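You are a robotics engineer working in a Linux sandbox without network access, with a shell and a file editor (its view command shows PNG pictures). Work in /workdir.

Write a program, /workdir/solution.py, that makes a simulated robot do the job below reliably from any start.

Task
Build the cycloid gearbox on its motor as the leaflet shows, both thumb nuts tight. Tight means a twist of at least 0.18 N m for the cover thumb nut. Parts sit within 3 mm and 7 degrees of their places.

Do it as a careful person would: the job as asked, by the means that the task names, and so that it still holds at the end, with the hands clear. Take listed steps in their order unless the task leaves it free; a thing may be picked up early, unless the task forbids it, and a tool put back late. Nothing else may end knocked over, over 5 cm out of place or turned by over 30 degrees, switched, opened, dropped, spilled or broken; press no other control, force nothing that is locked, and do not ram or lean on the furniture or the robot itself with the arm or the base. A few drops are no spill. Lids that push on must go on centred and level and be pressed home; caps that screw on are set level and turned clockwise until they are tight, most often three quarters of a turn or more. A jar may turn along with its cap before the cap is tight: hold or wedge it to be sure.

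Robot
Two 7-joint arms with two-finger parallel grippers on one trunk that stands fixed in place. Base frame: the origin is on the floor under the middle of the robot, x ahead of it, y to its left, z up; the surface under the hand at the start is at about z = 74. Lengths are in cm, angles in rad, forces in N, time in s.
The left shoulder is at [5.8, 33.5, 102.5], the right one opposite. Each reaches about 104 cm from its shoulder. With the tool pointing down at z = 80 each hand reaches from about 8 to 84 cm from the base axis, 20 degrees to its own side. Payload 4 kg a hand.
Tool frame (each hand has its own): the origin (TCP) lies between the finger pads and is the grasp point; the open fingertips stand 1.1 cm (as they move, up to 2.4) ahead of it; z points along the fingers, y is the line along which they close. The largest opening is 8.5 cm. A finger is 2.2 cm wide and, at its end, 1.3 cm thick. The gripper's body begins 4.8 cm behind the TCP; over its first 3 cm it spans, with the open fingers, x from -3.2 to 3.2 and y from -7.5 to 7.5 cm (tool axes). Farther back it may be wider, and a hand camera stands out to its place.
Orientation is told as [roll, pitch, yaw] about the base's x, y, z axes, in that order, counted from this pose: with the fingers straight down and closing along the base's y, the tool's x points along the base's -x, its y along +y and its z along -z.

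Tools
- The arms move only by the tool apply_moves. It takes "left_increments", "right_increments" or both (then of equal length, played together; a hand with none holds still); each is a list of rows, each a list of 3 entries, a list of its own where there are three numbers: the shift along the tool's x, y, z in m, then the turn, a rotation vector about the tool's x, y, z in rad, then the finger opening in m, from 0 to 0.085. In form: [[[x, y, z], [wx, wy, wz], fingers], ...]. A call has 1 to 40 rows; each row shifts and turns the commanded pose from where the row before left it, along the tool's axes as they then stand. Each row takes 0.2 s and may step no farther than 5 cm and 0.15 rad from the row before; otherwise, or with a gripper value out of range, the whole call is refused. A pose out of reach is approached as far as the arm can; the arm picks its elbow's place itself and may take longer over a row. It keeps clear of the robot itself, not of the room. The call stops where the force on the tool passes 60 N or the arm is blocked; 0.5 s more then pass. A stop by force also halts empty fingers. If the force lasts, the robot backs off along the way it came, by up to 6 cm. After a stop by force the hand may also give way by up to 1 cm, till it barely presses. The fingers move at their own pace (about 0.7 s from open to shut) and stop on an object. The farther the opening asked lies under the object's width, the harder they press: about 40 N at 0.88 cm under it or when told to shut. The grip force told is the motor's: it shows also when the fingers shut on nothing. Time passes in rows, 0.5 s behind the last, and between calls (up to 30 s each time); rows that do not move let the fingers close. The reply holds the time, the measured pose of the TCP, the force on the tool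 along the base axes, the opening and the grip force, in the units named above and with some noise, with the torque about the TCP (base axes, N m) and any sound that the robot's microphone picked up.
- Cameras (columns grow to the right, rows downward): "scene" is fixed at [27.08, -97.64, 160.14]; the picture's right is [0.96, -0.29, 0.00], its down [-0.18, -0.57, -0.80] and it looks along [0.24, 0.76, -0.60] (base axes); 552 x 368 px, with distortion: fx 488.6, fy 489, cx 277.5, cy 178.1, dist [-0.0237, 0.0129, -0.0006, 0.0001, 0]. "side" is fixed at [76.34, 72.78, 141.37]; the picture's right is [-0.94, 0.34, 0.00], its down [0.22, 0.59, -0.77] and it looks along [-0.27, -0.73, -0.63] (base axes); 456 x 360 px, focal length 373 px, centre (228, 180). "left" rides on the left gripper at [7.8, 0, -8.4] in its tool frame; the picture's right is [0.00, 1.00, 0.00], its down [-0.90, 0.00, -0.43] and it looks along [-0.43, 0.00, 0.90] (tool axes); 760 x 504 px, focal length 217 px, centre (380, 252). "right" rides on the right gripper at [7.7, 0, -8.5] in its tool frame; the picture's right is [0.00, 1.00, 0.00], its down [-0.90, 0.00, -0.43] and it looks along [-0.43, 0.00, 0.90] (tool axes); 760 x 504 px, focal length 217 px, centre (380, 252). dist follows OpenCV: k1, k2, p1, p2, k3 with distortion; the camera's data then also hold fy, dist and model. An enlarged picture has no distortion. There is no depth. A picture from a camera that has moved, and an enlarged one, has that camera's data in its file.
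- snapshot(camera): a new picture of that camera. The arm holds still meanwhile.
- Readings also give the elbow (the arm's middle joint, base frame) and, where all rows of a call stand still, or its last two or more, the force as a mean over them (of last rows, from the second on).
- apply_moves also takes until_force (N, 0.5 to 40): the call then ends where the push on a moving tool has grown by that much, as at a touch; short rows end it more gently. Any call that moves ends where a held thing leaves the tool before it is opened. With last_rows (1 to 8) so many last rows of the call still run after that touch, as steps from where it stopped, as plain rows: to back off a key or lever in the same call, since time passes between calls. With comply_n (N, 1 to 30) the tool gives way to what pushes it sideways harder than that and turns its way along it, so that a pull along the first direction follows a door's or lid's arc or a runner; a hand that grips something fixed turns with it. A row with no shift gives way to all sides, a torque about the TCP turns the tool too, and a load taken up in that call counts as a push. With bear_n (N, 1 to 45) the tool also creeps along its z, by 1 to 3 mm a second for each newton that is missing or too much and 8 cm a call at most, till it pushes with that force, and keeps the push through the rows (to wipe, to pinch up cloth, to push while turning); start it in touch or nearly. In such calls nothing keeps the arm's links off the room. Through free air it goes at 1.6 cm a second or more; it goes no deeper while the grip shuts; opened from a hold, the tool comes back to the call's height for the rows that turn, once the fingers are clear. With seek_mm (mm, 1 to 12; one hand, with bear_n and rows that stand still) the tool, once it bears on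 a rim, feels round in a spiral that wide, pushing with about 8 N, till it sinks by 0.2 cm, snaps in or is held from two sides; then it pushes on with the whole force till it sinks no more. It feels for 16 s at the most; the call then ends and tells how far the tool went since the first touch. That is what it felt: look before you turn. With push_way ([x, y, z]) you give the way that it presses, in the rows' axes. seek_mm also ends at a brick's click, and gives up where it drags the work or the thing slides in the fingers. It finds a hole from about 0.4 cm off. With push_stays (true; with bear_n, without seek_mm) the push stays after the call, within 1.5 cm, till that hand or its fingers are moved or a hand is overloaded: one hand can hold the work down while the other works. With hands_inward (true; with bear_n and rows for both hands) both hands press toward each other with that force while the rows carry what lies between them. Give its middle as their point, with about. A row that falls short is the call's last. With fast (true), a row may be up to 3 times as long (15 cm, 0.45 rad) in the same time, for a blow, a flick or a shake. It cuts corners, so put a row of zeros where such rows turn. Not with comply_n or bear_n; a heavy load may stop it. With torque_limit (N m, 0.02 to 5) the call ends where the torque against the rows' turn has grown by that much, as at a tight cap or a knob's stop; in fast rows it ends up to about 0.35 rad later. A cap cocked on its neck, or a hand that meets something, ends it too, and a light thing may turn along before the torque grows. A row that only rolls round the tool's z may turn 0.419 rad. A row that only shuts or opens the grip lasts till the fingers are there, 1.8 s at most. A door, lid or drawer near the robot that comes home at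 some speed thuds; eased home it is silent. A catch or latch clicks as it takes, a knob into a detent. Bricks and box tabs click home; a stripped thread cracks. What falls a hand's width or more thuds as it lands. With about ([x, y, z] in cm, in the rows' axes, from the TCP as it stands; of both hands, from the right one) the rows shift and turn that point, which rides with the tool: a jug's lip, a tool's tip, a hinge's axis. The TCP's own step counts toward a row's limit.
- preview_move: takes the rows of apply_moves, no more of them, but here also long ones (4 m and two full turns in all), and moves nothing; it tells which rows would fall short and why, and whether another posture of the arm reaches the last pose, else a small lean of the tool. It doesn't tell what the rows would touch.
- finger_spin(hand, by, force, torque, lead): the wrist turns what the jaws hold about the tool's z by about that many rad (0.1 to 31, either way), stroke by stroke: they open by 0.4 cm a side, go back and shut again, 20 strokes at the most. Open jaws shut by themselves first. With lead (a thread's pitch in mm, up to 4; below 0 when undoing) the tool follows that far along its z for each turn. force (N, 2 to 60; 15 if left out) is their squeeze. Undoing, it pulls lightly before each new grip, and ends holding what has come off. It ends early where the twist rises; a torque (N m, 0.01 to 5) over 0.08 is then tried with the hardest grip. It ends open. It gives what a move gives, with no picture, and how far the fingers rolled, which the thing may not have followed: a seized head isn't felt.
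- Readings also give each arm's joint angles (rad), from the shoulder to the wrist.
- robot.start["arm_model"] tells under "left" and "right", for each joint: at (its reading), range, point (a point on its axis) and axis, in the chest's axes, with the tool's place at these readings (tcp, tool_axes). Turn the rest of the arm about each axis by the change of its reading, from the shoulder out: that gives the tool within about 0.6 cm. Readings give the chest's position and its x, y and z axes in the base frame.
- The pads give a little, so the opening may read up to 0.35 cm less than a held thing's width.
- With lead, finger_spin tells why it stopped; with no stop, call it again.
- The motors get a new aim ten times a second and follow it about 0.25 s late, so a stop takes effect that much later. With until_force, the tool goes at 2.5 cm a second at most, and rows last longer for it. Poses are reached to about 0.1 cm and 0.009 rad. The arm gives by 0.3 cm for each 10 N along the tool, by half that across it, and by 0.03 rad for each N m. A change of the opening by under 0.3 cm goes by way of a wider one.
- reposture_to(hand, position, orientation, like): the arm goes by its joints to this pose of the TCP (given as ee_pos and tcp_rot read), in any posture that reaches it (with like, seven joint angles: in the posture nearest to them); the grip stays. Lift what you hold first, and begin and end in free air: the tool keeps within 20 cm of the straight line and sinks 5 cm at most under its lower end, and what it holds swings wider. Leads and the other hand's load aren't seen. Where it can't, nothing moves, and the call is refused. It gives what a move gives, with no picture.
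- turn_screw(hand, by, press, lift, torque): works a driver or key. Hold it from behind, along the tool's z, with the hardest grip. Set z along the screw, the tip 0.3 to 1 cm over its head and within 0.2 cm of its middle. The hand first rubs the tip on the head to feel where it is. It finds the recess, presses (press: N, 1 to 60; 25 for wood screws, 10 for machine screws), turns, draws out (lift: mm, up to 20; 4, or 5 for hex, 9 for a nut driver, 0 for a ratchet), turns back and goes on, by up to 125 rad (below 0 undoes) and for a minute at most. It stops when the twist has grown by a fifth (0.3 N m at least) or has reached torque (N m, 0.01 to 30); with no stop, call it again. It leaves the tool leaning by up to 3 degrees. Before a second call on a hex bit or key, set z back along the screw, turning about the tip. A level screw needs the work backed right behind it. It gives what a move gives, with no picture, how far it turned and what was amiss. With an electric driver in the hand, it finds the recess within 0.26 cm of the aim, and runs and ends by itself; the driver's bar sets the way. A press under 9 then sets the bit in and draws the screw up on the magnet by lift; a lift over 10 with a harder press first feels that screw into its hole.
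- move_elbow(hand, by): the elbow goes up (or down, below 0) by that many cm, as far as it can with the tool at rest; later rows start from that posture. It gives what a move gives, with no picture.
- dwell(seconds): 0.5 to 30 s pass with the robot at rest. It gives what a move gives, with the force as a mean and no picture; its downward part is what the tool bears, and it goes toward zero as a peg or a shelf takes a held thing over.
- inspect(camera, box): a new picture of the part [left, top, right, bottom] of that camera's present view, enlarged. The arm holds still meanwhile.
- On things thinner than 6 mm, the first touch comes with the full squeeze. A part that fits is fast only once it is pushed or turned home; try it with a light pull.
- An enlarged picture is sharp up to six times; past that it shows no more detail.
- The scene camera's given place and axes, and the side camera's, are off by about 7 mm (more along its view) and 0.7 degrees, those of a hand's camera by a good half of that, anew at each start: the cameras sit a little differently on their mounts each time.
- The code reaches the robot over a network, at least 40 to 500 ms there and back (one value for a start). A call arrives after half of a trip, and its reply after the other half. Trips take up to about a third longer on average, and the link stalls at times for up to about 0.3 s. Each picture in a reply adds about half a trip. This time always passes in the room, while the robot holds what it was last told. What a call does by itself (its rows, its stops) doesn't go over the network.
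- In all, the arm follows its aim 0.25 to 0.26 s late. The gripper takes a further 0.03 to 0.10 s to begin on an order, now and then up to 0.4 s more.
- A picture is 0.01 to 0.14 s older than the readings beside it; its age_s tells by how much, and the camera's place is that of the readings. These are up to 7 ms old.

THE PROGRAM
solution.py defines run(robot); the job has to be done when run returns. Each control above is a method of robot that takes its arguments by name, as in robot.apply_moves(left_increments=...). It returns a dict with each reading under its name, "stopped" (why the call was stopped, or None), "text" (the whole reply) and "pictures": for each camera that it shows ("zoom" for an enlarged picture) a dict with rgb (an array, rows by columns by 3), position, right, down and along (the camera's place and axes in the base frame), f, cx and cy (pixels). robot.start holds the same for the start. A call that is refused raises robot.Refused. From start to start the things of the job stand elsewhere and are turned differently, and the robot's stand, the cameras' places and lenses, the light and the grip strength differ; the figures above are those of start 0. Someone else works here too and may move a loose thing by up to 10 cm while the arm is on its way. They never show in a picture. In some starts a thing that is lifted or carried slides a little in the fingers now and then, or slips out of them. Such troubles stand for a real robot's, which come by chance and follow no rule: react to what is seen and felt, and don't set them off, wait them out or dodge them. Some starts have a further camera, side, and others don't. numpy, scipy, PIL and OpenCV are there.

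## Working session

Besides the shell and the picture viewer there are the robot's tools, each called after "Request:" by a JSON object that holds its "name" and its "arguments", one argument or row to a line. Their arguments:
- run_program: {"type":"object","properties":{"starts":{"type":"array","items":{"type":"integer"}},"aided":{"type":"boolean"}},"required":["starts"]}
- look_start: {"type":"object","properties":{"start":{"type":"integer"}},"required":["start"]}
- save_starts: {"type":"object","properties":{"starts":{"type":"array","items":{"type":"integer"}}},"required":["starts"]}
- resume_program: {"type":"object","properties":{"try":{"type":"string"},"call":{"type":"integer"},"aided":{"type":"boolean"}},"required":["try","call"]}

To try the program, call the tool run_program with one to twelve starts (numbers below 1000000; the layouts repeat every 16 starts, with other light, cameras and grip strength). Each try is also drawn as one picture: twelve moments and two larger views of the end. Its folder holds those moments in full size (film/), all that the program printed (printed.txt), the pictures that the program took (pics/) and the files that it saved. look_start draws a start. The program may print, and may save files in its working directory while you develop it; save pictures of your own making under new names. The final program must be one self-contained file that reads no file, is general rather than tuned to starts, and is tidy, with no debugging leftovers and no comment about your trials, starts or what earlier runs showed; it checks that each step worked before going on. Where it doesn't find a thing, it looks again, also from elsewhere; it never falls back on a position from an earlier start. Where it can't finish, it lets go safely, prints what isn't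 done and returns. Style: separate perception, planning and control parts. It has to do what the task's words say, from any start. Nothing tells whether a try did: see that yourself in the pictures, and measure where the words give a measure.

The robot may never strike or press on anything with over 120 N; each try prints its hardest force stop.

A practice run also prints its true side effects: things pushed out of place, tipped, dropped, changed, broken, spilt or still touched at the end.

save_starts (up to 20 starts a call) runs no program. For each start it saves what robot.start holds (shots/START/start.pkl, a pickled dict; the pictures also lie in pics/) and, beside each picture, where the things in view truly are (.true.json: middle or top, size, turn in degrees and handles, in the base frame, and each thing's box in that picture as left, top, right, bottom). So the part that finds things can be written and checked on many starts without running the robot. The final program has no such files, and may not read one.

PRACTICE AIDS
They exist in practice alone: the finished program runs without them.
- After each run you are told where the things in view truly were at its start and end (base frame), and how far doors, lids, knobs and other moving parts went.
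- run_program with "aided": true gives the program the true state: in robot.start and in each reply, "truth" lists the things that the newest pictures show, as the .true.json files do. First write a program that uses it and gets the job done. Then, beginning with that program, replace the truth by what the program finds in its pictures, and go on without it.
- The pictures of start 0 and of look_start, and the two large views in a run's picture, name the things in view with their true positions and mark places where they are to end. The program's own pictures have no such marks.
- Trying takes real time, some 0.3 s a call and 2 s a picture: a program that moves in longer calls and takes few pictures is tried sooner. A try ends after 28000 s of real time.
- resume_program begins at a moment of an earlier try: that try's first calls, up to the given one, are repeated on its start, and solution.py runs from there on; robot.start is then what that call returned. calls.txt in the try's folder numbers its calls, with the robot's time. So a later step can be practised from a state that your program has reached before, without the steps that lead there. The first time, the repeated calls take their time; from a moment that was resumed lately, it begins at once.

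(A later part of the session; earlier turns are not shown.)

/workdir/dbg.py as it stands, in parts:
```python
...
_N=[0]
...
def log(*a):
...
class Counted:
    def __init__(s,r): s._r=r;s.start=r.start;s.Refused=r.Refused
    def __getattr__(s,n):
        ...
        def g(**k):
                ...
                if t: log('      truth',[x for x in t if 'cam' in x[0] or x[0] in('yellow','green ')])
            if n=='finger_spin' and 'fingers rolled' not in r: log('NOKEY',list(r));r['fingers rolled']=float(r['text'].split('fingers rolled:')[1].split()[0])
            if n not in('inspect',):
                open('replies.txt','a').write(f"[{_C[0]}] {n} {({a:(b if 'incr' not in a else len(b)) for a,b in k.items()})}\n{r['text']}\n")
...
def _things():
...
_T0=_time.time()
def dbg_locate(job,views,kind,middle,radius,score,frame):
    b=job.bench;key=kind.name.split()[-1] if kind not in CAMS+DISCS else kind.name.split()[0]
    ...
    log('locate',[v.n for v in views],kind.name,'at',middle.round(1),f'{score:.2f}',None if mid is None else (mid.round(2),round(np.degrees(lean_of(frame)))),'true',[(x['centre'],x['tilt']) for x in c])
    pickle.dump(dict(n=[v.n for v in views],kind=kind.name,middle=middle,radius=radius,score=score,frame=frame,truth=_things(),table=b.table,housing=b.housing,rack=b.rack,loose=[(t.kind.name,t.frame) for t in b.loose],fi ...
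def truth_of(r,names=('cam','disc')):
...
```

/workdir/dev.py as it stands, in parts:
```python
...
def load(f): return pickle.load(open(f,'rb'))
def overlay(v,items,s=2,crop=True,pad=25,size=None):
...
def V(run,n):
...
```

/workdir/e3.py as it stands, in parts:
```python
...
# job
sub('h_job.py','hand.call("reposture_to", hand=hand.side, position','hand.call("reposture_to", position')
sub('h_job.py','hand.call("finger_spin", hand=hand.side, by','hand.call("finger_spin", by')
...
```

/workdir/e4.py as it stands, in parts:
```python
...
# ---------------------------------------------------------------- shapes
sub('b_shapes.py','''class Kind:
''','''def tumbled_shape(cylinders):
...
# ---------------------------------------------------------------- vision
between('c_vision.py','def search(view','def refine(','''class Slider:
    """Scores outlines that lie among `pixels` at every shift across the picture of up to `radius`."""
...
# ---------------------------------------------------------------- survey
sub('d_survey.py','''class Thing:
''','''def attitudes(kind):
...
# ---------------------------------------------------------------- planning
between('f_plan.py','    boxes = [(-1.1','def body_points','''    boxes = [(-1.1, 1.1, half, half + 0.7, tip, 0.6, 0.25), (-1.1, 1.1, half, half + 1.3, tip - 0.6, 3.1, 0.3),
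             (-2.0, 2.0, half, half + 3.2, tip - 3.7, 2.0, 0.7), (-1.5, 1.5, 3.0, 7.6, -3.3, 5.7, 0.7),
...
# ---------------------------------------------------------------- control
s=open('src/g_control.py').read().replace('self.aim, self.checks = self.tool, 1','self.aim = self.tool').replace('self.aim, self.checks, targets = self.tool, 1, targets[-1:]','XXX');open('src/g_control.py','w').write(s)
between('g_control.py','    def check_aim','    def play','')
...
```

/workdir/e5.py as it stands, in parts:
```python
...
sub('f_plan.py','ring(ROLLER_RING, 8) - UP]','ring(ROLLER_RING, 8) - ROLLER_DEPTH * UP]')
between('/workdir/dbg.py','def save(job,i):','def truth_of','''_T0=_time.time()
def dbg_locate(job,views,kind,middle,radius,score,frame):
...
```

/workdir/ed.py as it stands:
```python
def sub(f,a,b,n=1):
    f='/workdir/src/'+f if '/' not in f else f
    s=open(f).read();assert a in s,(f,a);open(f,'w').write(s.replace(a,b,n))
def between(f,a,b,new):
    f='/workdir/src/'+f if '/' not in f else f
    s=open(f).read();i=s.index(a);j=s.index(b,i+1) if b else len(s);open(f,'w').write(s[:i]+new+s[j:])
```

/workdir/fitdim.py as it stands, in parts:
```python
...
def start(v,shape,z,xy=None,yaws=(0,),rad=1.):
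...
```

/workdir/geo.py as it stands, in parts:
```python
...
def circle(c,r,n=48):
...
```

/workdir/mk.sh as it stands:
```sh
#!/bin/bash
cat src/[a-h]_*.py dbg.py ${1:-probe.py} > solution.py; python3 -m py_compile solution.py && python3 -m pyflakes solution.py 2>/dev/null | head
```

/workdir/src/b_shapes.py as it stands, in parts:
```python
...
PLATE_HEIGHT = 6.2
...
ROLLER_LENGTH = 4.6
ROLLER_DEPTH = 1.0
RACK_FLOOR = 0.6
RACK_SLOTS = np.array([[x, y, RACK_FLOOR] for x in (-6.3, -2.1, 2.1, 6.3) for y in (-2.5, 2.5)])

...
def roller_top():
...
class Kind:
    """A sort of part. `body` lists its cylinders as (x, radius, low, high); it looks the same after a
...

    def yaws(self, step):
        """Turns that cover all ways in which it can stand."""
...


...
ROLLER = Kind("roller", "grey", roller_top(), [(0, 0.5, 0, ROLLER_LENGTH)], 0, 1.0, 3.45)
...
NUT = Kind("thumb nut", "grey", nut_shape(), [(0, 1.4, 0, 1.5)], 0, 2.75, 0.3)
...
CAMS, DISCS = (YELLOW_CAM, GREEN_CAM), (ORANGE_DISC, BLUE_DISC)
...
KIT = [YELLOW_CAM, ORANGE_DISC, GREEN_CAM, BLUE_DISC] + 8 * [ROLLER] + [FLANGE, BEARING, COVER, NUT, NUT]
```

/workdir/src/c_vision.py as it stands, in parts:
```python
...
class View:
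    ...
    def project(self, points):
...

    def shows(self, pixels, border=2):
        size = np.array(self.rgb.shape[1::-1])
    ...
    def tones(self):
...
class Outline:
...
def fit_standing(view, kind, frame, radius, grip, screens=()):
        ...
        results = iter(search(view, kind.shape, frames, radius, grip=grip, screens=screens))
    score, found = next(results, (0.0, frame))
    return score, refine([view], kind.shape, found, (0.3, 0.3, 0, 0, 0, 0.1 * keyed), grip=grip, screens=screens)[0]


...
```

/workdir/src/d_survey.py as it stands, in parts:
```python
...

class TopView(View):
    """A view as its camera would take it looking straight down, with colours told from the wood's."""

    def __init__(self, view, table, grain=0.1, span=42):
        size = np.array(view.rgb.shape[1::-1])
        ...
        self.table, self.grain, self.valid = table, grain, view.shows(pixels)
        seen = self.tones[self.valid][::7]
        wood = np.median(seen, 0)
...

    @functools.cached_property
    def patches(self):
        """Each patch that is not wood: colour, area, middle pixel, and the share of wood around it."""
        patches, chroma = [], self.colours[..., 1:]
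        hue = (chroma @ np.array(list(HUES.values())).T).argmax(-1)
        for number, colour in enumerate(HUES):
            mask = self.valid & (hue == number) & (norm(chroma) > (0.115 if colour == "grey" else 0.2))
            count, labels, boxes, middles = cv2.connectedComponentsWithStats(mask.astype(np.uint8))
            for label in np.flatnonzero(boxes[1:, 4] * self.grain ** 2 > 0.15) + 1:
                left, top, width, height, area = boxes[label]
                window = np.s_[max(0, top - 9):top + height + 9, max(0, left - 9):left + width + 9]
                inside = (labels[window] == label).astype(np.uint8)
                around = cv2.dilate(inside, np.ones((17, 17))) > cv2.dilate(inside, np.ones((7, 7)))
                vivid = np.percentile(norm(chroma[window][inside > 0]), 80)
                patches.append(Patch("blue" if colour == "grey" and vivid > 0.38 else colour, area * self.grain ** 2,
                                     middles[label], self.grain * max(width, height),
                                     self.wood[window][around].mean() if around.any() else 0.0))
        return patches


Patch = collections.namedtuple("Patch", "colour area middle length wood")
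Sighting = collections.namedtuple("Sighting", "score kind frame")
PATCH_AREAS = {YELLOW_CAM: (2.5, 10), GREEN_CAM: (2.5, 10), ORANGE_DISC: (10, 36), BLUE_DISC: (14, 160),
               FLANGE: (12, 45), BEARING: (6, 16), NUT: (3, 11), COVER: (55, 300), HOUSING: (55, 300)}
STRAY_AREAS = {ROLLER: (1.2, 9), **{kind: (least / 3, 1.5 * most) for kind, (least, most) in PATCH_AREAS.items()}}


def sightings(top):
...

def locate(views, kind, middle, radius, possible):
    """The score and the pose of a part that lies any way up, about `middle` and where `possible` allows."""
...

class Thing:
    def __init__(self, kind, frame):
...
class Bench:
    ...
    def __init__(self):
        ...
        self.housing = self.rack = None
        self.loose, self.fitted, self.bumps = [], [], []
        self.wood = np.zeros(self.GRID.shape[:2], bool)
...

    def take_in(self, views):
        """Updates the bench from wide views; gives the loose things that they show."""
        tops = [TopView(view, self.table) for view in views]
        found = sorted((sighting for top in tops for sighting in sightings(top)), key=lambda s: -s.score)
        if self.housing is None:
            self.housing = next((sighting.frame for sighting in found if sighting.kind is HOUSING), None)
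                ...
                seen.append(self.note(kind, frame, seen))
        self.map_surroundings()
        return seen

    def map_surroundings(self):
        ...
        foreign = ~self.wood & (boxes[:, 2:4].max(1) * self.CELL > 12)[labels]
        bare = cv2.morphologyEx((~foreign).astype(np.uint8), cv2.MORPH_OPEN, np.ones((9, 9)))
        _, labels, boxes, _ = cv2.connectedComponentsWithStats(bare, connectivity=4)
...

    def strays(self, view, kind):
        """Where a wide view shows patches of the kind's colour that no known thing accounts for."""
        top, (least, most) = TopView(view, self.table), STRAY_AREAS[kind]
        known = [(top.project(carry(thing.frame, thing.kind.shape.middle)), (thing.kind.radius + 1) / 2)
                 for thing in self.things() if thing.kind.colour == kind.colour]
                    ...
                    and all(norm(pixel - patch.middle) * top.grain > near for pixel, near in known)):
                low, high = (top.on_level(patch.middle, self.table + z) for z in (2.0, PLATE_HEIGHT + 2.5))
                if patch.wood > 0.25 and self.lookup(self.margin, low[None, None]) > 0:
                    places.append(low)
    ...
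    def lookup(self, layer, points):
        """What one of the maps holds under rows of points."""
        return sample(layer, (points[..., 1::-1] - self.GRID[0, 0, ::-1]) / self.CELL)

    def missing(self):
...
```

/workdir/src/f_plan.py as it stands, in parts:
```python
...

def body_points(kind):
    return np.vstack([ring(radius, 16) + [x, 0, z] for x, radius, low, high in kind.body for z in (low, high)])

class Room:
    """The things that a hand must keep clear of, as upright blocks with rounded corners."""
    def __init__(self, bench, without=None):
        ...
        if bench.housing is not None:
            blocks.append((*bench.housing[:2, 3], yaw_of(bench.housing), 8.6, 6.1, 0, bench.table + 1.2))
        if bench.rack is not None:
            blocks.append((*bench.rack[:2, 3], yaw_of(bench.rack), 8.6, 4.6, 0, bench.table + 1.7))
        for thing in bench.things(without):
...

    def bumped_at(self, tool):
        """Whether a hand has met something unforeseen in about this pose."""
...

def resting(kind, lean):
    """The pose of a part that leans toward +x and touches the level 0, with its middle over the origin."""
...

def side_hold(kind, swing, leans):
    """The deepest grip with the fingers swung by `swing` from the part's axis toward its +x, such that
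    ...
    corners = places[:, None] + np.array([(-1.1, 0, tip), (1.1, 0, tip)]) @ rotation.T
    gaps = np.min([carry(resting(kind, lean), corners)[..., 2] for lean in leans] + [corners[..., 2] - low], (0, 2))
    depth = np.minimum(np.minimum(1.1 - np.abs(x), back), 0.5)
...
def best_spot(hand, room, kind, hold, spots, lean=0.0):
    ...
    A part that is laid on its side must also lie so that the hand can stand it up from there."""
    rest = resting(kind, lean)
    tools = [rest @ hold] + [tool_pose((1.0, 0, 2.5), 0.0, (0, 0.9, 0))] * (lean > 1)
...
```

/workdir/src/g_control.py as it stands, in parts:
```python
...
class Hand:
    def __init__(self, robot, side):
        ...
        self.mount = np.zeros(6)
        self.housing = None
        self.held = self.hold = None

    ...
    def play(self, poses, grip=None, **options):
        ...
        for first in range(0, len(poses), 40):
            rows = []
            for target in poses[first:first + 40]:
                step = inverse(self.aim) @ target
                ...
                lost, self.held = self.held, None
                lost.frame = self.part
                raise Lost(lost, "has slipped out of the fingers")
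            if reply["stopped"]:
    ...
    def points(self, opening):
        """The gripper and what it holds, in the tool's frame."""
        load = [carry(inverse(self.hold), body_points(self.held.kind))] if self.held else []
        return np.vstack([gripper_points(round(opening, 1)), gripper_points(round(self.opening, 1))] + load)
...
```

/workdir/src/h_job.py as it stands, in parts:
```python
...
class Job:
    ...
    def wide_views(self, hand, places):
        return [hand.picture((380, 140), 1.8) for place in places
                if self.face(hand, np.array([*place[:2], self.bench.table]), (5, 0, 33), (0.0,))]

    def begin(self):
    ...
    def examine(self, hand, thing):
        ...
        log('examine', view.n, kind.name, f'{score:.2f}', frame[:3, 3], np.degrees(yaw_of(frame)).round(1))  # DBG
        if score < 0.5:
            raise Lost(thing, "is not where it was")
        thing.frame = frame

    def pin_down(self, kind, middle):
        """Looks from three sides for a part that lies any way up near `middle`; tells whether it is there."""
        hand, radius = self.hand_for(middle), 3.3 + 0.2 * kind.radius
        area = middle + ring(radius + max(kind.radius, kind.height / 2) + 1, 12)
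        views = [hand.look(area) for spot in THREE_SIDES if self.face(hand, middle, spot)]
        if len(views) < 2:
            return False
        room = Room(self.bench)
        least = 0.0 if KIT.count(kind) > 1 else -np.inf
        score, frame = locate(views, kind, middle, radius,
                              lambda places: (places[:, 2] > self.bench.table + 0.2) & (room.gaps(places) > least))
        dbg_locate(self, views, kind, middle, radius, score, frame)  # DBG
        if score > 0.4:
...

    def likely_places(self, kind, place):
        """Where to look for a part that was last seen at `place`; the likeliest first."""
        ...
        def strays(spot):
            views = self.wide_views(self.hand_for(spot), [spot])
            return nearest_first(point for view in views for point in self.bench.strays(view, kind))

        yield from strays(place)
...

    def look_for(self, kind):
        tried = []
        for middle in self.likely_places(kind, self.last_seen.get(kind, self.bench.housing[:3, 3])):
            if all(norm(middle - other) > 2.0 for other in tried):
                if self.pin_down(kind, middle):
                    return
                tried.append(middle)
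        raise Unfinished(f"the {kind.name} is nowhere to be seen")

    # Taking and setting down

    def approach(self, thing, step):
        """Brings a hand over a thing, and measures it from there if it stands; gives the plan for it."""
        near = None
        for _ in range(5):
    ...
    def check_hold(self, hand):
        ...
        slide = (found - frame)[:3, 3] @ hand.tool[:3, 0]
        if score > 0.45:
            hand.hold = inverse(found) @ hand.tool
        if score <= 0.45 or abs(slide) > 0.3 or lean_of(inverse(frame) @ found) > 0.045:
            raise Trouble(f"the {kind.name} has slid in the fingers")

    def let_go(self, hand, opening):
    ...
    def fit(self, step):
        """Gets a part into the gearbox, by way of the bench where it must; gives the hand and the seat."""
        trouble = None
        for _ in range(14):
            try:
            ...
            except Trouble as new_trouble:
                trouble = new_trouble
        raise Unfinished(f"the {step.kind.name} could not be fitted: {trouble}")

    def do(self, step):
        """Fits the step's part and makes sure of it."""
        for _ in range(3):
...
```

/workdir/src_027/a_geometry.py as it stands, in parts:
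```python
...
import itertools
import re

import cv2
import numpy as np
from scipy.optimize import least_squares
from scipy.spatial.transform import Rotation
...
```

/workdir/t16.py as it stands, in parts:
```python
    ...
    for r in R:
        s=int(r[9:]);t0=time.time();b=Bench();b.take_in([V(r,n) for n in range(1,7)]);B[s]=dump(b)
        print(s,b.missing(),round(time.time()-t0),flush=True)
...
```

View /workdir/v/a.png

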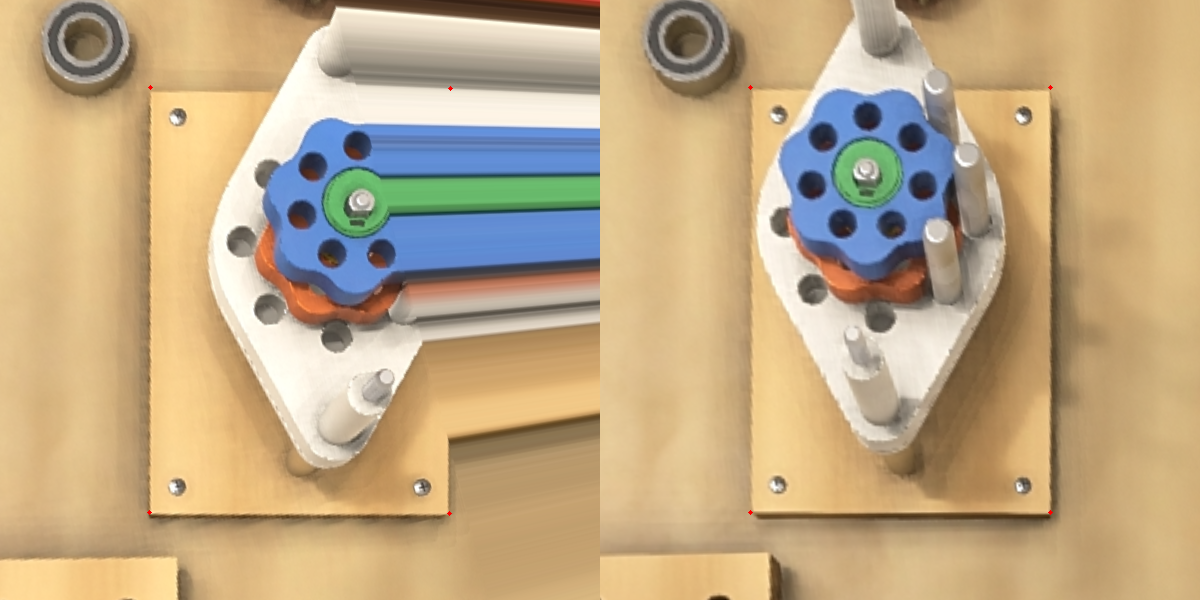

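```bash
cd /workdir; cp -r src src_028; cat probe.py; cat > e6.py <<'E'
from ed import *
# shapes
sub('b_shapes.py','RACK_FLOOR = 0.6\n','BOARD_TOP = 0.8\nRACK_TOP = 1.8\nRACK_FLOOR = 0.6\n')
sub('b_shapes.py','''    def yaws(self, step):''','''    @functools.cached_property
    def skin(self):
        """Points on the faces of its body, and the normals there."""
        points, normals, outward = [], [], ring(1.0, 16)
        for x, radius, low, high in self.body:
            points += [0.7 * radius * outward + (x, 0, z) for z in (low, high)]
            points += [radius * outward + (x, 0, z) for z in np.linspace(low, high, 5)]
            normals += [np.tile(-UP, (16, 1)), np.tile(UP, (16, 1))] + 5 * [outward]
        return np.vstack(points), np.vstack(normals)

    def resting(self, lean):
        """Its pose when it leans toward +x and touches the level 0, with its middle over the origin."""
        rotation = turn((0, lean, 0))
        return pose((-np.sin(lean) * self.height / 2, 0, -(self.skin[0] @ rotation[2]).min()), rotation)

    def yaws(self, step):''')
between('f_plan.py','def resting(kind, lean):','def side_hold','')
sub('f_plan.py','resting(kind, lean), corners','kind.resting(lean), corners')
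sub('f_plan.py','rest = resting(kind, lean)','rest = kind.resting(lean)')
between('f_plan.py','def body_points(kind):','class Room','')
sub('g_control.py','body_points(self.held.kind)','self.held.kind.skin[0]')
sub('f_plan.py','8.6, 6.1, 0, bench.table + 1.2','8.6, 6.1, 0, bench.table + BOARD_TOP')
sub('f_plan.py','8.6, 4.6, 0, bench.table + 1.7','8.6, 4.6, 0, bench.table + RACK_TOP')
# vision: score at the refined pose
sub('c_vision.py','''    score, found = next(results, (0.0, frame))
    return score, refine([view], kind.shape, found, (0.3, 0.3, 0, 0, 0, 0.1 * keyed), grip=grip, screens=screens)[0]
''','''    for score, found in results:
        found = refine([view], kind.shape, found, (0.3, 0.3, 0, 0, 0, 0.1 * keyed), grip=grip, screens=screens)[0]
        return max([score] + [best for best, _ in search(view, kind.shape, [found], 0.05, grip=grip, screens=screens)]), found
    return 0.0, frame
''')
# survey
sub('d_survey.py','def __init__(self, view, table, grain=0.1, span=42):','def __init__(self, view, table, grain=0.1, wood_tone=None, span=42):')
between('d_survey.py','        seen = self.tones[self.valid][::7]','    def shows','''        self.wood_tone = self.commonest_tone() if wood_tone is None else wood_tone
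        self.colours = self.tones - self.wood_tone
        self.wood = self.valid & (norm(self.colours[..., 1:]) < 0.115) & (self.colours[..., 0] > -0.8)

    def commonest_tone(self):
        seen = self.tones[self.valid][::7]
        tone = np.median(seen, 0)
        for _ in range(3):
            tone = np.median(seen[np.argsort(norm((seen - tone)[:, 1:]))[:len(seen) // 2]], 0)
        return tone

''')
sub('d_survey.py','''        hue = (chroma @ np.array(list(HUES.values())).T).argmax(-1)
        for number, colour in enumerate(HUES):
            mask = self.valid & (hue == number) & (norm(chroma) > (0.115 if colour == "grey" else 0.2))
''','''        for colour in HUES:
            mask = self.valid & has_colour(chroma, colour)
''')
sub('d_survey.py','''class TopView(View):''','''def has_colour(chroma, colour):
    """Against the wood, blue is a vivid grey."""
    colour = colour if colour in HUES else "grey"
    hue = (chroma @ np.array(list(HUES.values()), np.float32).T).argmax(-1)
    return (hue == list(HUES).index(colour)) & (norm(chroma) > (0.115 if colour == "grey" else 0.2))


class TopView(View):''')
sub('d_survey.py','''        return patches

''','''        return patches

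    def tint(self, kind, frame):
        """The share of a part's upper faces that show in its colour."""
        points, normals = kind.skin
        rise = normals @ frame[2, :3]
        colours = sample(self.colours, self.project(carry(frame, points[rise > rise.max() - 0.15]))[None])[0]
        return np.mean(has_colour(colours[:, 1:], kind.colour))

''')
sub('d_survey.py','ROLLER: (1.2, 9)','ROLLER: (0.45, 9)')
between('d_survey.py','def locate(','class Thing','''def locate(views, wood_tone, kind, middle, radius, room):
    """The score and the pose of a part that lies any way up, about `middle` and where `room` has space for it."""
    shape, grain = kind.tumbled, max(0.08, kind.radius / 30)
    across, upward = np.arange(-radius, radius, grain), np.arange(-2.4, 2.5, 2 * grain)
    places = middle + np.stack(np.meshgrid(across, across, upward), -1).reshape(-1, 3)
    places = places[room.could_hold(kind, places[:, None])]
    if not len(places):
        return 0.0, None
    tops = [TopView(view, middle[2], grain, wood_tone) for view in views]
    extent = middle + ring(max(kind.radius, kind.height), 8)
    sliders = [Slider(top, top.project(extent), grain, radius + 2.0, grain) for top in tops]
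    cells = [slider.cells(top.project(places) - top.project(middle)) for top, slider in zip(tops, sliders)]

    def credit(frame):
        core = carry(frame, np.outer((0.28, 0.5, 0.72), kind.height * UP))
        return room.could_hold(kind, core[None])[0] * min(1.0, 2 * np.mean([top.tint(kind, frame) for top in tops]))

    def rated(frame):
        return credit(frame) * np.mean([edge_score(top, shape, frame, None) for top in tops])

    guesses = []
    for rotation in attitudes(kind):
        frame = pose(middle - rotation @ shape.middle, rotation)
        outlines = [Outline(top, shape, frame) for top in tops]
        total = sum((slider.scores(outline) / max(len(outline.points), 8))[cell]
                    for slider, outline, cell in zip(sliders, outlines, cells))
        frame = shifted(frame, places[total.argmax()] - middle)
        guesses.append((total.max() * credit(frame), frame))
    fits = []
    for _, frame in sorted(guesses, key=lambda guess: -guess[0])[:8]:
        frame = refine(views, shape, frame, (0.4, 0.4, 0.4, 0.15, 0.15, 0.15), (0.25, 0.12, 0.06))[0]
        fits.append((rated(frame) - 0.08, frame))
        for flat in room.rests_near(kind, frame):
            flat = refine(views, shape, flat, (0.3, 0.3, 0, 0, 0, 0.1), (0.12, 0.06))[0]
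            fits.append((rated(flat), flat))
    return max(fits, key=lambda fit: fit[0])


''')
sub('d_survey.py','''    def take_in(self, views):
        """Updates the bench from wide views; gives the loose things that they show."""
        tops = [TopView(view, self.table) for view in views]
        found = sorted((sighting for top in tops for sighting in sightings(top)), key=lambda s: -s.score)
''','''    def take_in(self, tops, but=None):
        """Updates the bench from wide views, for all kinds `but` one."""
        found = sorted((sighting for top in tops for sighting in sightings(top) if sighting.kind is not but),
                       key=lambda sighting: -sighting.score)
''')
sub('d_survey.py','''        self.map_surroundings()
        return seen
''','''        self.map_surroundings()
''')
sub('d_survey.py','''    def strays(self, view, kind):''','''    def strays(self, top, kind):''')
sub('d_survey.py','''        top, (least, most) = TopView(view, self.table), STRAY_AREAS[kind]
''','''        least, most = STRAY_AREAS[kind]
''')
sub('d_survey.py','''for z in (2.0, PLATE_HEIGHT + 2.5))''','''for z in (2.3, PLATE_HEIGHT + 2.5))''')
sub('d_survey.py','''self.lookup(self.margin, low[None, None]) > 0:''','''self.lookup(self.margin, low[None, None]) > 1:''')
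sub('d_survey.py','self.loose, self.fitted, self.bumps = [], [], []','self.loose, self.fitted, self.bumps, self.phantoms = [], [], [], []')
# room
sub('f_plan.py','''    def bumped_at(self, tool):''','''    def could_hold(self, kind, cores):
        """For each row of points: whether the core of a part could lie there, on the bench and in no other thing."""
        free = cores[..., 2] > self.bench.table + 0.15
        free &= self.bench.lookup(self.bench.margin, cores.reshape(1, -1, 3)[:, :0 or None]).reshape(free.shape) > 0.5
        if KIT.count(kind) > 1:
            free &= self.gaps(cores) > 0
        return free.all(1)

    def rests_near(self, kind, frame):
        """The poses near `frame` in which a part rests flat on the bench, the board, the rack or the plate."""
        middle, axis = carry(frame, kind.height / 2 * UP), frame[:3, 2]
        leans = {0.0, *kind.rests[1:], np.pi * (kind.most_lean > 3)}
        floors = self.bench.table + np.array([0, BOARD_TOP, RACK_TOP, PLATE_HEIGHT])
        for lean, floor in itertools.product(leans, floors):
            flat = pose(rotation=turn((lean - lean_of(frame)) * unit(np.cross(UP, axis)))) @ frame
            height = floor + carry(kind.resting(lean), kind.height / 2 * UP)[2]
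            borne = floor == floors[0] or self.gaps(np.array([[*middle[:2], floor]]))[0] < 0.3
            if borne and abs(lean - lean_of(frame)) < 0.3 and abs(height - middle[2]) < 0.6:
                yield shifted(flat, (*middle[:2], height) - carry(flat, kind.height / 2 * UP))

    def bumped_at(self, tool):''')
sub('f_plan.py','''        free &= self.bench.lookup(self.bench.margin, cores.reshape(1, -1, 3)[:, :0 or None]).reshape(free.shape) > 0.5
''','''        free &= self.bench.lookup(self.bench.margin, cores) > 0.5
''')
sub('d_survey.py','''        """What one of the maps holds under rows of points."""
        return sample(layer, (points[..., 1::-1] - self.GRID[0, 0, ::-1]) / self.CELL)
''','''        """What one of the maps holds under points."""
        cells = np.moveaxis((points[..., :2] - self.GRID[0, 0]) / self.CELL, -1, 0)
        return map_coordinates(layer, cells, order=1, mode="nearest")
''')
sub('d_survey.py','self.lookup(self.margin, low[None, None]) > 1','self.lookup(self.margin, low[None]) > 1')
sub('a_geometry.py','import re\n','')
sub('a_geometry.py','from scipy.optimize','from scipy.ndimage import map_coordinates\nfrom scipy.optimize')
# control
sub('g_control.py','        self.housing = None\n','        self.housing = self.wood_tone = None\n')
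sub('g_control.py','''            rows = []
''','''            rows, start = [], self.tool
''')
sub('g_control.py','''                lost.frame = self.part
''','''                lost.frame = shifted(self.part, (start - self.tool)[:3, 3] / 2)
''')
# job
sub('h_job.py','''        return [hand.picture((380, 140), 1.8) for place in places
                if self.face(hand, np.array([*place[:2], self.bench.table]), (5, 0, 33), (0.0,))]
''','''        tops = [TopView(hand.picture((380, 140), 1.8), self.bench.table) for place in places
                if self.face(hand, np.array([*place[:2], self.bench.table]), (5, 0, 33), (0.0,))]
        if tops and hand.wood_tone is None:
            hand.wood_tone = np.median([top.wood_tone for top in tops], 0)
        return tops
''')
between('h_job.py','    def pin_down(','    def likely_places','''    def pin_down(self, kind, middle):
        """Looks from three sides for a part that lies any way up near `middle`; gives the score and the pose."""
        hand, radius = self.hand_for(middle), 3.3 + 0.2 * kind.radius
        area = middle + ring(radius + max(kind.radius, kind.height / 2) + 1, 12)
        views = [hand.look(area) for spot in THREE_SIDES if self.face(hand, middle, spot)]
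        if len(views) < 2:
            return 0.0, None
        score, frame = locate(views, hand.wood_tone, kind, middle, radius, Room(self.bench))
        dbg_locate(self, views, kind, middle, radius, score, frame, hand.wood_tone)  # DBG
        return score, frame

''')
sub('h_job.py','''            views = self.wide_views(self.hand_for(spot), [spot])
            return nearest_first(point for view in views for point in self.bench.strays(view, kind))
''','''            tops = self.wide_views(self.hand_for(spot), [spot])
            self.bench.take_in(tops, but=kind)
            dbg_wide(self, tops, kind)  # DBG
            return nearest_first(point for top in tops for point in self.bench.strays(top, kind))
''')
between('h_job.py','    def look_for(','    # Taking and','''    def look_for(self, kind):
        """Searches till a part shows plainly, or else takes the best that it has seen."""
        tried, best = [], (0.35, None)
        for middle in self.likely_places(kind, self.last_seen.get(kind, self.bench.housing[:3, 3])):
            if all(norm(middle - other) > 2.0 for other in tried):
                tried.append(middle)
                best = max(best, self.pin_down(kind, middle), key=lambda fit: fit[0])
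                if best[0] > 0.55 - 0.012 * len(tried):
                    break
        if best[1] is None:
            raise Unfinished(f"the {kind.name} is nowhere to be seen")
        self.bench.loose.append(Thing(kind, best[1]))

''')
sub('d_survey.py','self.loose, self.fitted, self.bumps, self.phantoms = [], [], [], []','self.loose, self.fitted, self.bumps = [], [], []')
sub('h_job.py','''        if score > 0.45:
            hand.hold = inverse(found) @ hand.tool
        if score <= 0.45 or abs(slide) > 0.3 or lean_of(inverse(frame) @ found) > 0.045:
            raise Trouble(f"the {kind.name} has slid in the fingers")
''','''        if score < 0.45 or abs(slide) > 0.3 or lean_of(inverse(frame) @ found) > 0.045:
            raise Trouble(f"the {kind.name} has slid in the fingers")
        hand.hold = inverse(found) @ hand.tool
''')
sub('/workdir/dbg.py','def dbg_locate(job,views,kind,middle,radius,score,frame):','''def dbg_bench(b): return dict(table=b.table,housing=b.housing,rack=b.rack,margin=b.margin.astype(np.float16),clutter=b.clutter.astype(np.float16),loose=[(t.kind.name,t.frame) for t in b.loose],fitted=[(t.kind.name,t.frame) for t in b.fitted])
def dbg_wide(job,tops,kind):
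    log('wide',_N[0],kind.name,[p.round(1) for t in tops for p in job.bench.strays(t,kind)],'true',[(x['centre'],x['tilt'],x['yaw']) for x in _things() if kind.name.split()[0] in x['name'] and not(kind is ROLLER and x['tilt']<3 and x['centre'][2] in(76.9,81.5))])
    pickle.dump(dict(n=_N[0],kind=kind.name,truth=_things(),**dbg_bench(job.bench)),open(f'wide{_N[0]:03d}.pkl','wb'))
def dbg_locate(job,views,kind,middle,radius,score,frame,wood):''')
sub('/workdir/dbg.py',"truth=_things(),table=b.table,housing=b.housing,rack=b.rack,loose=[(t.kind.name,t.frame) for t in b.loose],fitted=[(t.kind.name,t.frame) for t in b.fitted]),open(f'loc","truth=_things(),wood=wood,**dbg_bench(b)),open(f'loc")
sub('/workdir/dbg.py',"            if n=='finger_spin' and 'fingers rolled' not in r: log('NOKEY',list(r));r['fingers rolled']=float(r['text'].split('fingers rolled:')[1].split()[0])\n","")
E
python3 e6.py && ./mk.sh; cat > t34.py <<'E'
from t16 import *
import os
B=load('benches.pkl');K={k.name:k for k in KIT}
def bench_of(d,s):
    b=undump(B[s%16]);b.map_surroundings()
    b.table,b.housing,b.rack=d['table'],d['housing'],d['rack']
    b.loose=[Thing(K.get(n,ROLLER),f) for n,f in d['loose']];b.fitted=[Thing(K[n],f) for n,f in d['fitted']]
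    if 'margin' in d: b.margin=d['margin'].astype(np.float32);b.clutter=d['clutter'].astype(np.float32)
    return b
def relocate(r,n):
    d=load(f'runs/{r}/loc{n:03d}.pkl');s=int(r.split('start')[1]);b=bench_of(d,s);kind=K[d['kind']];views=[V(r,k) for k in d['n']]
    if 'wood' not in d:
        k=1 if views[0].d['side']=='right' else 5;d['wood']=TopView(V(r,k),74).wood_tone
    t0=time.time();sc,f=locate(views,d['wood'],kind,d['middle'],d['radius'],Room(b))
    key=kind.name.split()[-1] if kind not in CAMS+DISCS else kind.name.split()[0]
    mid=d['middle'] if f is None else carry(f,[0,0,kind.height/2])
    c=sorted([x for x in d['truth'] if key in x['name'] and (key!='cover' or 'nut' not in x['name'])],key=lambda x:norm(np.array(x['centre'])-mid))[:1]
    print(r,n,kind.name,f"was {d['score']:.2f} now {sc:.2f}",mid.round(2),None if f is None else round(np.degrees(lean_of(f))),[(x['centre'],x['tilt']) for x in c],f'{time.time()-t0:.0f}s',flush=True)
    return d,views,kind,f,b
if __name__=='__main__':
    r=sys.argv[1]
    for n in [int(x) for x in sys.argv[2:]] or sorted(int(f[-7:-4]) for f in glob.glob(f'runs/{r}/loc*.pkl')): relocate(r,n)
E
(python3 t34.py 028_start4 > /tmp/p1.txt 2>&1; python3 t34.py 028_start12 >> /tmp/p1.txt 2>&1) & python3 t34.py 028_start5 65 69 73 77 81 84 126; wait; cat /tmp/p1.txt
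```

```text
_run=run
def run(robot):
    _run(Counted(robot))
028_start5 65 roller was 0.53 now 0.37 [72.41  5.49 76.24] 9 [([65.7, -8.7, 81.5], 0)] 7s
028_start5 69 roller was 0.60 now 0.49 [ 89.99 -27.18  75.24] 81 [([63.3, -32.4, 78.1], 0)] 6s
028_start5 73 roller was 0.45 now 0.29 [ 68.8  -11.72  75.19] 90 [([66.7, -11.0, 81.5], 0)] 8s
028_start5 77 roller was 0.51 now 0.35 [72.95  4.78 76.02] 10 [([65.7, -8.7, 81.5], 0)] 6s
028_start5 81 roller was 0.38 now 0.00 [58.7   3.16 78.  ] 0 [([63.4, -7.7, 81.5], 0)] 7s
028_start5 84 roller was 0.51 now 0.31 [73.74  5.34 77.05] 21 [([65.7, -8.7, 81.5], 0)] 7s
028_start5 126 roller was 0.54 now 0.30 [75.06  7.11 75.99] 22 [([65.7, -8.7, 81.5], 0)] 7s
028_start4 52 roller was 0.68 now 0.66 [ 53.33 -28.36  76.26] 90 [([53.4, -28.3, 76.3], 90)] 7s
028_start4 56 roller was 0.60 now 0.61 [ 65.78 -29.92  74.46] 90 [([65.9, -29.9, 74.5], 90)] 7s
028_start4 60 roller was 0.60 now 0.59 [ 64.32 -28.51  74.46] 90 [([64.4, -28.4, 74.5], 90)] 9s
028_start4 64 roller was 0.60 now 0.60 [ 65.98 -28.3   74.46] 90 [([66.0, -28.2, 74.5], 90)] 6s
028_start12 74 cover was 0.71 now 0.71 [ 74.53 -35.    74.82] 0 [([74.6, -35.1, 74.9], 0)] 21s
```

```bash
cd /workdir; cat > t35.py <<'E'
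from t34 import *
d,views,kind,f,b=relocate('028_start5',69)
print(b.lookup(b.margin,carry(f,np.outer([0,.28,.5,.72,1],[0,0,4.6]))))
ims=[overlay(v,[(kind.tumbled,f)],1,False) for v in views]
im=np.dstack([np.clip(b.margin*20,0,255),b.wood*100,np.clip(b.clutter*10,0,255)]).astype(np.uint8).copy()
cv2.circle(im,(int((-27+75)*2),int((90-30)*2)),2,(255,255,255),-1)
ims.append(cv2.resize(im[::-1,::-1],(760,431)))
mos(ims,'v/a.png',2,.9)
E
python3 t35.py
```

```text
028_start5 69 roller was 0.60 now 0.49 [ 89.99 -27.18  75.24] 81 [([63.3, -32.4, 78.1], 0)] 4s
[0.    0.502 0.508 0.512 0.517]
```

View /workdir/v/a.png

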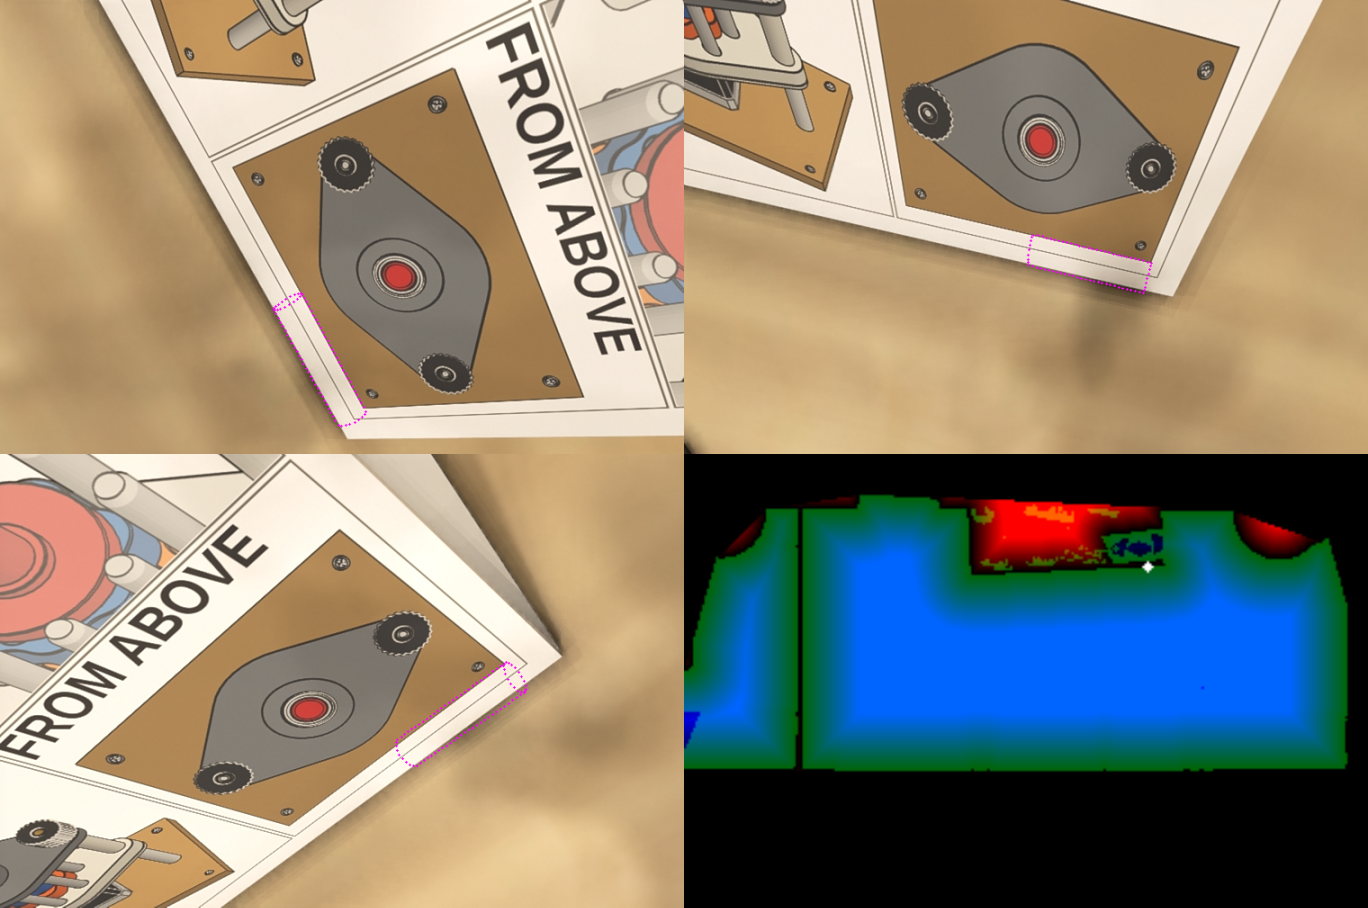

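```bash
cd /workdir; python3 - <<'E'
from ed import *
sub('d_survey.py','cv2.MORPH_OPEN, np.ones((9, 9)))','cv2.MORPH_OPEN, np.ones((23, 23)))')
sub('f_plan.py','cores) > 0.5','cores) > 0.8')
E
cat > t36.py <<'E'
from t16 import *
B=load('benches.pkl');ims=[]
for s in range(16):
    b=undump(B[s]);b.map_surroundings()
    im=np.dstack([np.clip(b.margin*20,0,255),b.wood*100,np.clip(b.clutter*10+60*(b.clutter>0),0,255)]).astype(np.uint8).copy()
    for t in b.loose: cv2.circle(im,(int((t.frame[1,3]+75)*2),int((t.frame[0,3]-30)*2)),int(2*t.kind.radius),(255,255,255),1)
    ims.append(im[::-1,::-1])
mos(ims,'v/a.png',4,1.3)
E
python3 t36.py
```

```text
(no output)
```

View /workdir/v/a.png

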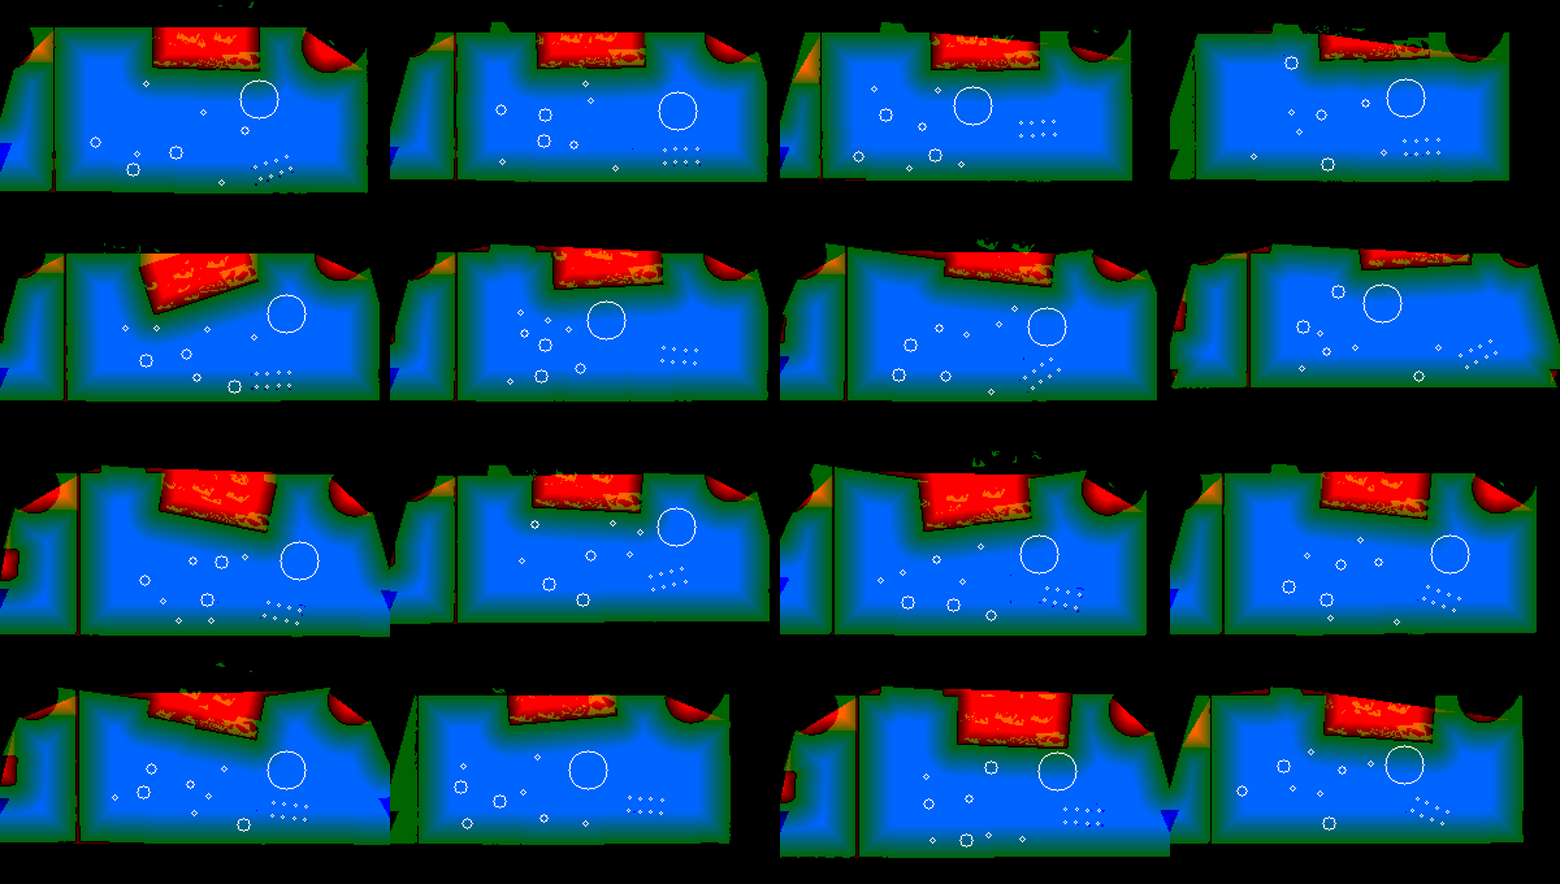

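```bash
cd /workdir; cat > probe_drop.py <<'E'
_run=run
_rng=[None];_armed=[False]
_take=Job.take;_do=Job.do
STUCK=Kind("stuck roller","grey",roller_top(),[(0,0.5,0,ROLLER_LENGTH)],0,1.0,3.45)
def take(self,thing,step):
    plan=_take(self,thing,step);hand=plan.hand;r=_rng[0]
    if not _armed[0]: return plan
    _armed[0]=False
    if r.random()<0.25:
        low=raised(hand.aim,-r.uniform(0,2.6));hand.move(low,pace=1.5)
        top=shifted(raised(low,2.0),r.normal(0,.4,3));poses=hand.path([top],1.0);cut=0
    else:
        if plan.spot is None:
            seat=best_seat(hand,Room(self.bench,hand.held),step,hand.hold)[1];goal=raised(seat,step.lead_in+1.5)@hand.hold
        else: goal=raised(plan.spot@hand.hold,2.0)
        poses=hand.path(route(hand,Room(self.bench,hand.held),goal,hand.points(hand.opening)),4.5);cut=int(r.integers(0,max(1,len(poses)-2)))
    log('DROP',thing.kind.name,cut,len(poses),poses[cut][:3,3])
    rows=[];start=hand.tool
    for k,t in enumerate(poses[:cut+4]):
        s=inverse(hand.aim)@t;rows.append([(s[:3,3]/100).tolist(),turn_vector(s[:3,:3]).tolist(),(hand.grip if k<cut else thing.kind.width+.8)/100]);hand.aim=t
    hand.take_in(hand.robot.apply_moves(**{hand.side+'_increments':rows[-40:]}));hand.aim=hand.tool;hand.grip=thing.kind.width+.8
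    thing.frame=shifted(hand.part,(start-hand.tool)[:3,3]/2);hand.held=None
    raise Lost(thing,'was dropped by the probe')
def do(self,step):
    _armed[0]=step.kind is ROLLER or _rng[0].random()<.7
    try: return _do(self,step)
    except (Unfinished,Trouble) as t:
        log('STEP FAILED',t)
        if step.kind is not ROLLER: raise
        if self.active.held: self.let_go(self.active,2.5)
        for th in self.bench.loose:
            if th.kind is ROLLER and not self.bench.floor_of(th): th.kind=STUCK
        self.bench.fitted.append(Thing(ROLLER,step.seat))
def tighten(self,hand,seat): self.let_go(hand,release_for(NUT))
Job.take=take;Job.do=do;Job.tighten=tighten
def run(robot):
    _rng[0]=np.random.default_rng(int(abs(robot.start['left_ee_pos'][0]*1000+robot.start['right_ee_pos'][1]*100)))
    try: _run(Counted(robot))
    except Exception:
        import traceback;log(traceback.format_exc());raise
E
cat > probe.py <<'E'
_run=run
def run(robot):
    try: _run(Counted(robot))
    except Exception:
        import traceback;log(traceback.format_exc());raise
E
python3 - <<'E'
from ed import *
sub('h_job.py','''        trouble = None
        for _ in range(14):''','''        trouble, snags = None, collections.Counter()
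        for _ in range(14):''')
sub('h_job.py','''                trouble = new_trouble
''','''                trouble = new_trouble
                snags[str(trouble)] += 1
                if snags[str(trouble)] > 3:
                    break
''')
sub('/workdir/t16.py','b.take_in([V(r,n) for n in range(1,7)])','b.take_in([TopView(V(r,n),74) for n in range(1,7)])')
E
./mk.sh probe_drop.py; python3 t17.py 5 8; python3 - <<'E'
from dev import *
import time
# examine scores with the new rescoring
import re
for r in ('028_start12','028_start5'):
  out=[]
  for l in open(f'runs/{r}/log.txt'):
    m=re.search(r'examine (\d+) (.*?) (\d\.\d\d) \[(.*?)\] (\S+)',l)
    if m:
        v=V(r,int(m[1]));k={x.name:x for x in KIT}[m[2]];p=np.array(m[4].split(),float)
        a=fit_standing(v,k,upright(p+[.7,.7,0]),1.5,v.d['opening'])[0];b=fit_standing(v,k,upright(p+[3.4+k.radius*.3,1,0]),1.5,v.d['opening'])[0]
        out.append(f'{k.name[:3]} {m[3]}>{a:.2f}/{b:.2f}')
  print(out)
E
```

```text
5: [l t0.2 52,8] y:r o:r [l t0.1 56,10] g:r [l t0.0 54,12] b:r r:r r:r r:r r:r r:r r:r r:r r:r f:r [l t0.0 57,9] b:r [r t0.2 57,9] c:r [l t0.0 52,14] t:r [l t0.1 60,6] t:r 24
8: y:r o:r g:r b:r(0.7,0.56) r:r r:r r:r r:r r:r r:r r:r r:r [l t0.0 60,6] f:r [r t0.1 64,-2] b:r c:r t:r t:r 16
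['yel 0.71>0.76/0.23', 'yel 0.75>0.76/0.29', 'ora 0.81>0.82/0.43', 'gre 0.72>0.73/0.14', 'blu 0.84>0.85/0.28', 'blu 0.84>0.85/0.30', 'rol 0.69>0.70/0.00', 'rol 0.70>0.71/0.00', 'rol 0.76>0.77/0.00', 'rol 0.77>0.79/0.00', 'rol 0.79>0.80/0.00', 'rol 0.79>0.80/0.00', 'rol 0.78>0.78/0.00', 'rol 0.79>0.80/0.00', 'fla 0.70>0.73/0.19', 'fla 0.73>0.72/0.24', 'bea 0.85>0.88/0.16', 'bea 0.88>0.88/0.18', 'cov 0.49>0.69/0.25', 'cov 0.68>0.69/0.25', 'thu 0.74>0.73/0.15', 'thu 0.75>0.76/0.13', 'thu 0.76>0.77/0.07', 'thu 0.78>0.78/0.09']
['yel 0.74>0.75/0.27', 'yel 0.76>0.75/0.26', 'ora 0.81>0.83/0.46', 'gre 0.69>0.71/0.25', 'gre 0.71>0.73/0.17', 'blu 0.82>0.84/0.35', 'blu 0.85>0.85/0.30', 'rol 0.80>0.81/0.00', 'rol 0.80>0.81/0.00', 'rol 0.80>0.81/0.00', 'rol 0.80>0.81/0.00', 'rol 0.79>0.80/0.73', 'rol 0.81>0.81/0.00', 'rol 0.78>0.80/0.00', 'rol 0.78>0.79/0.00', 'rol 0.80>0.81/0.00']
```

```bash
cd /workdir; python3 - <<'E'
from ed import *
sub('h_job.py','        if score < 0.5:\n            raise Lost(thing, "is not where','        if score < 0.55:\n            raise Lost(thing, "is not where')
E
./mk.sh probe_drop.py
```

```text
(no output)
```

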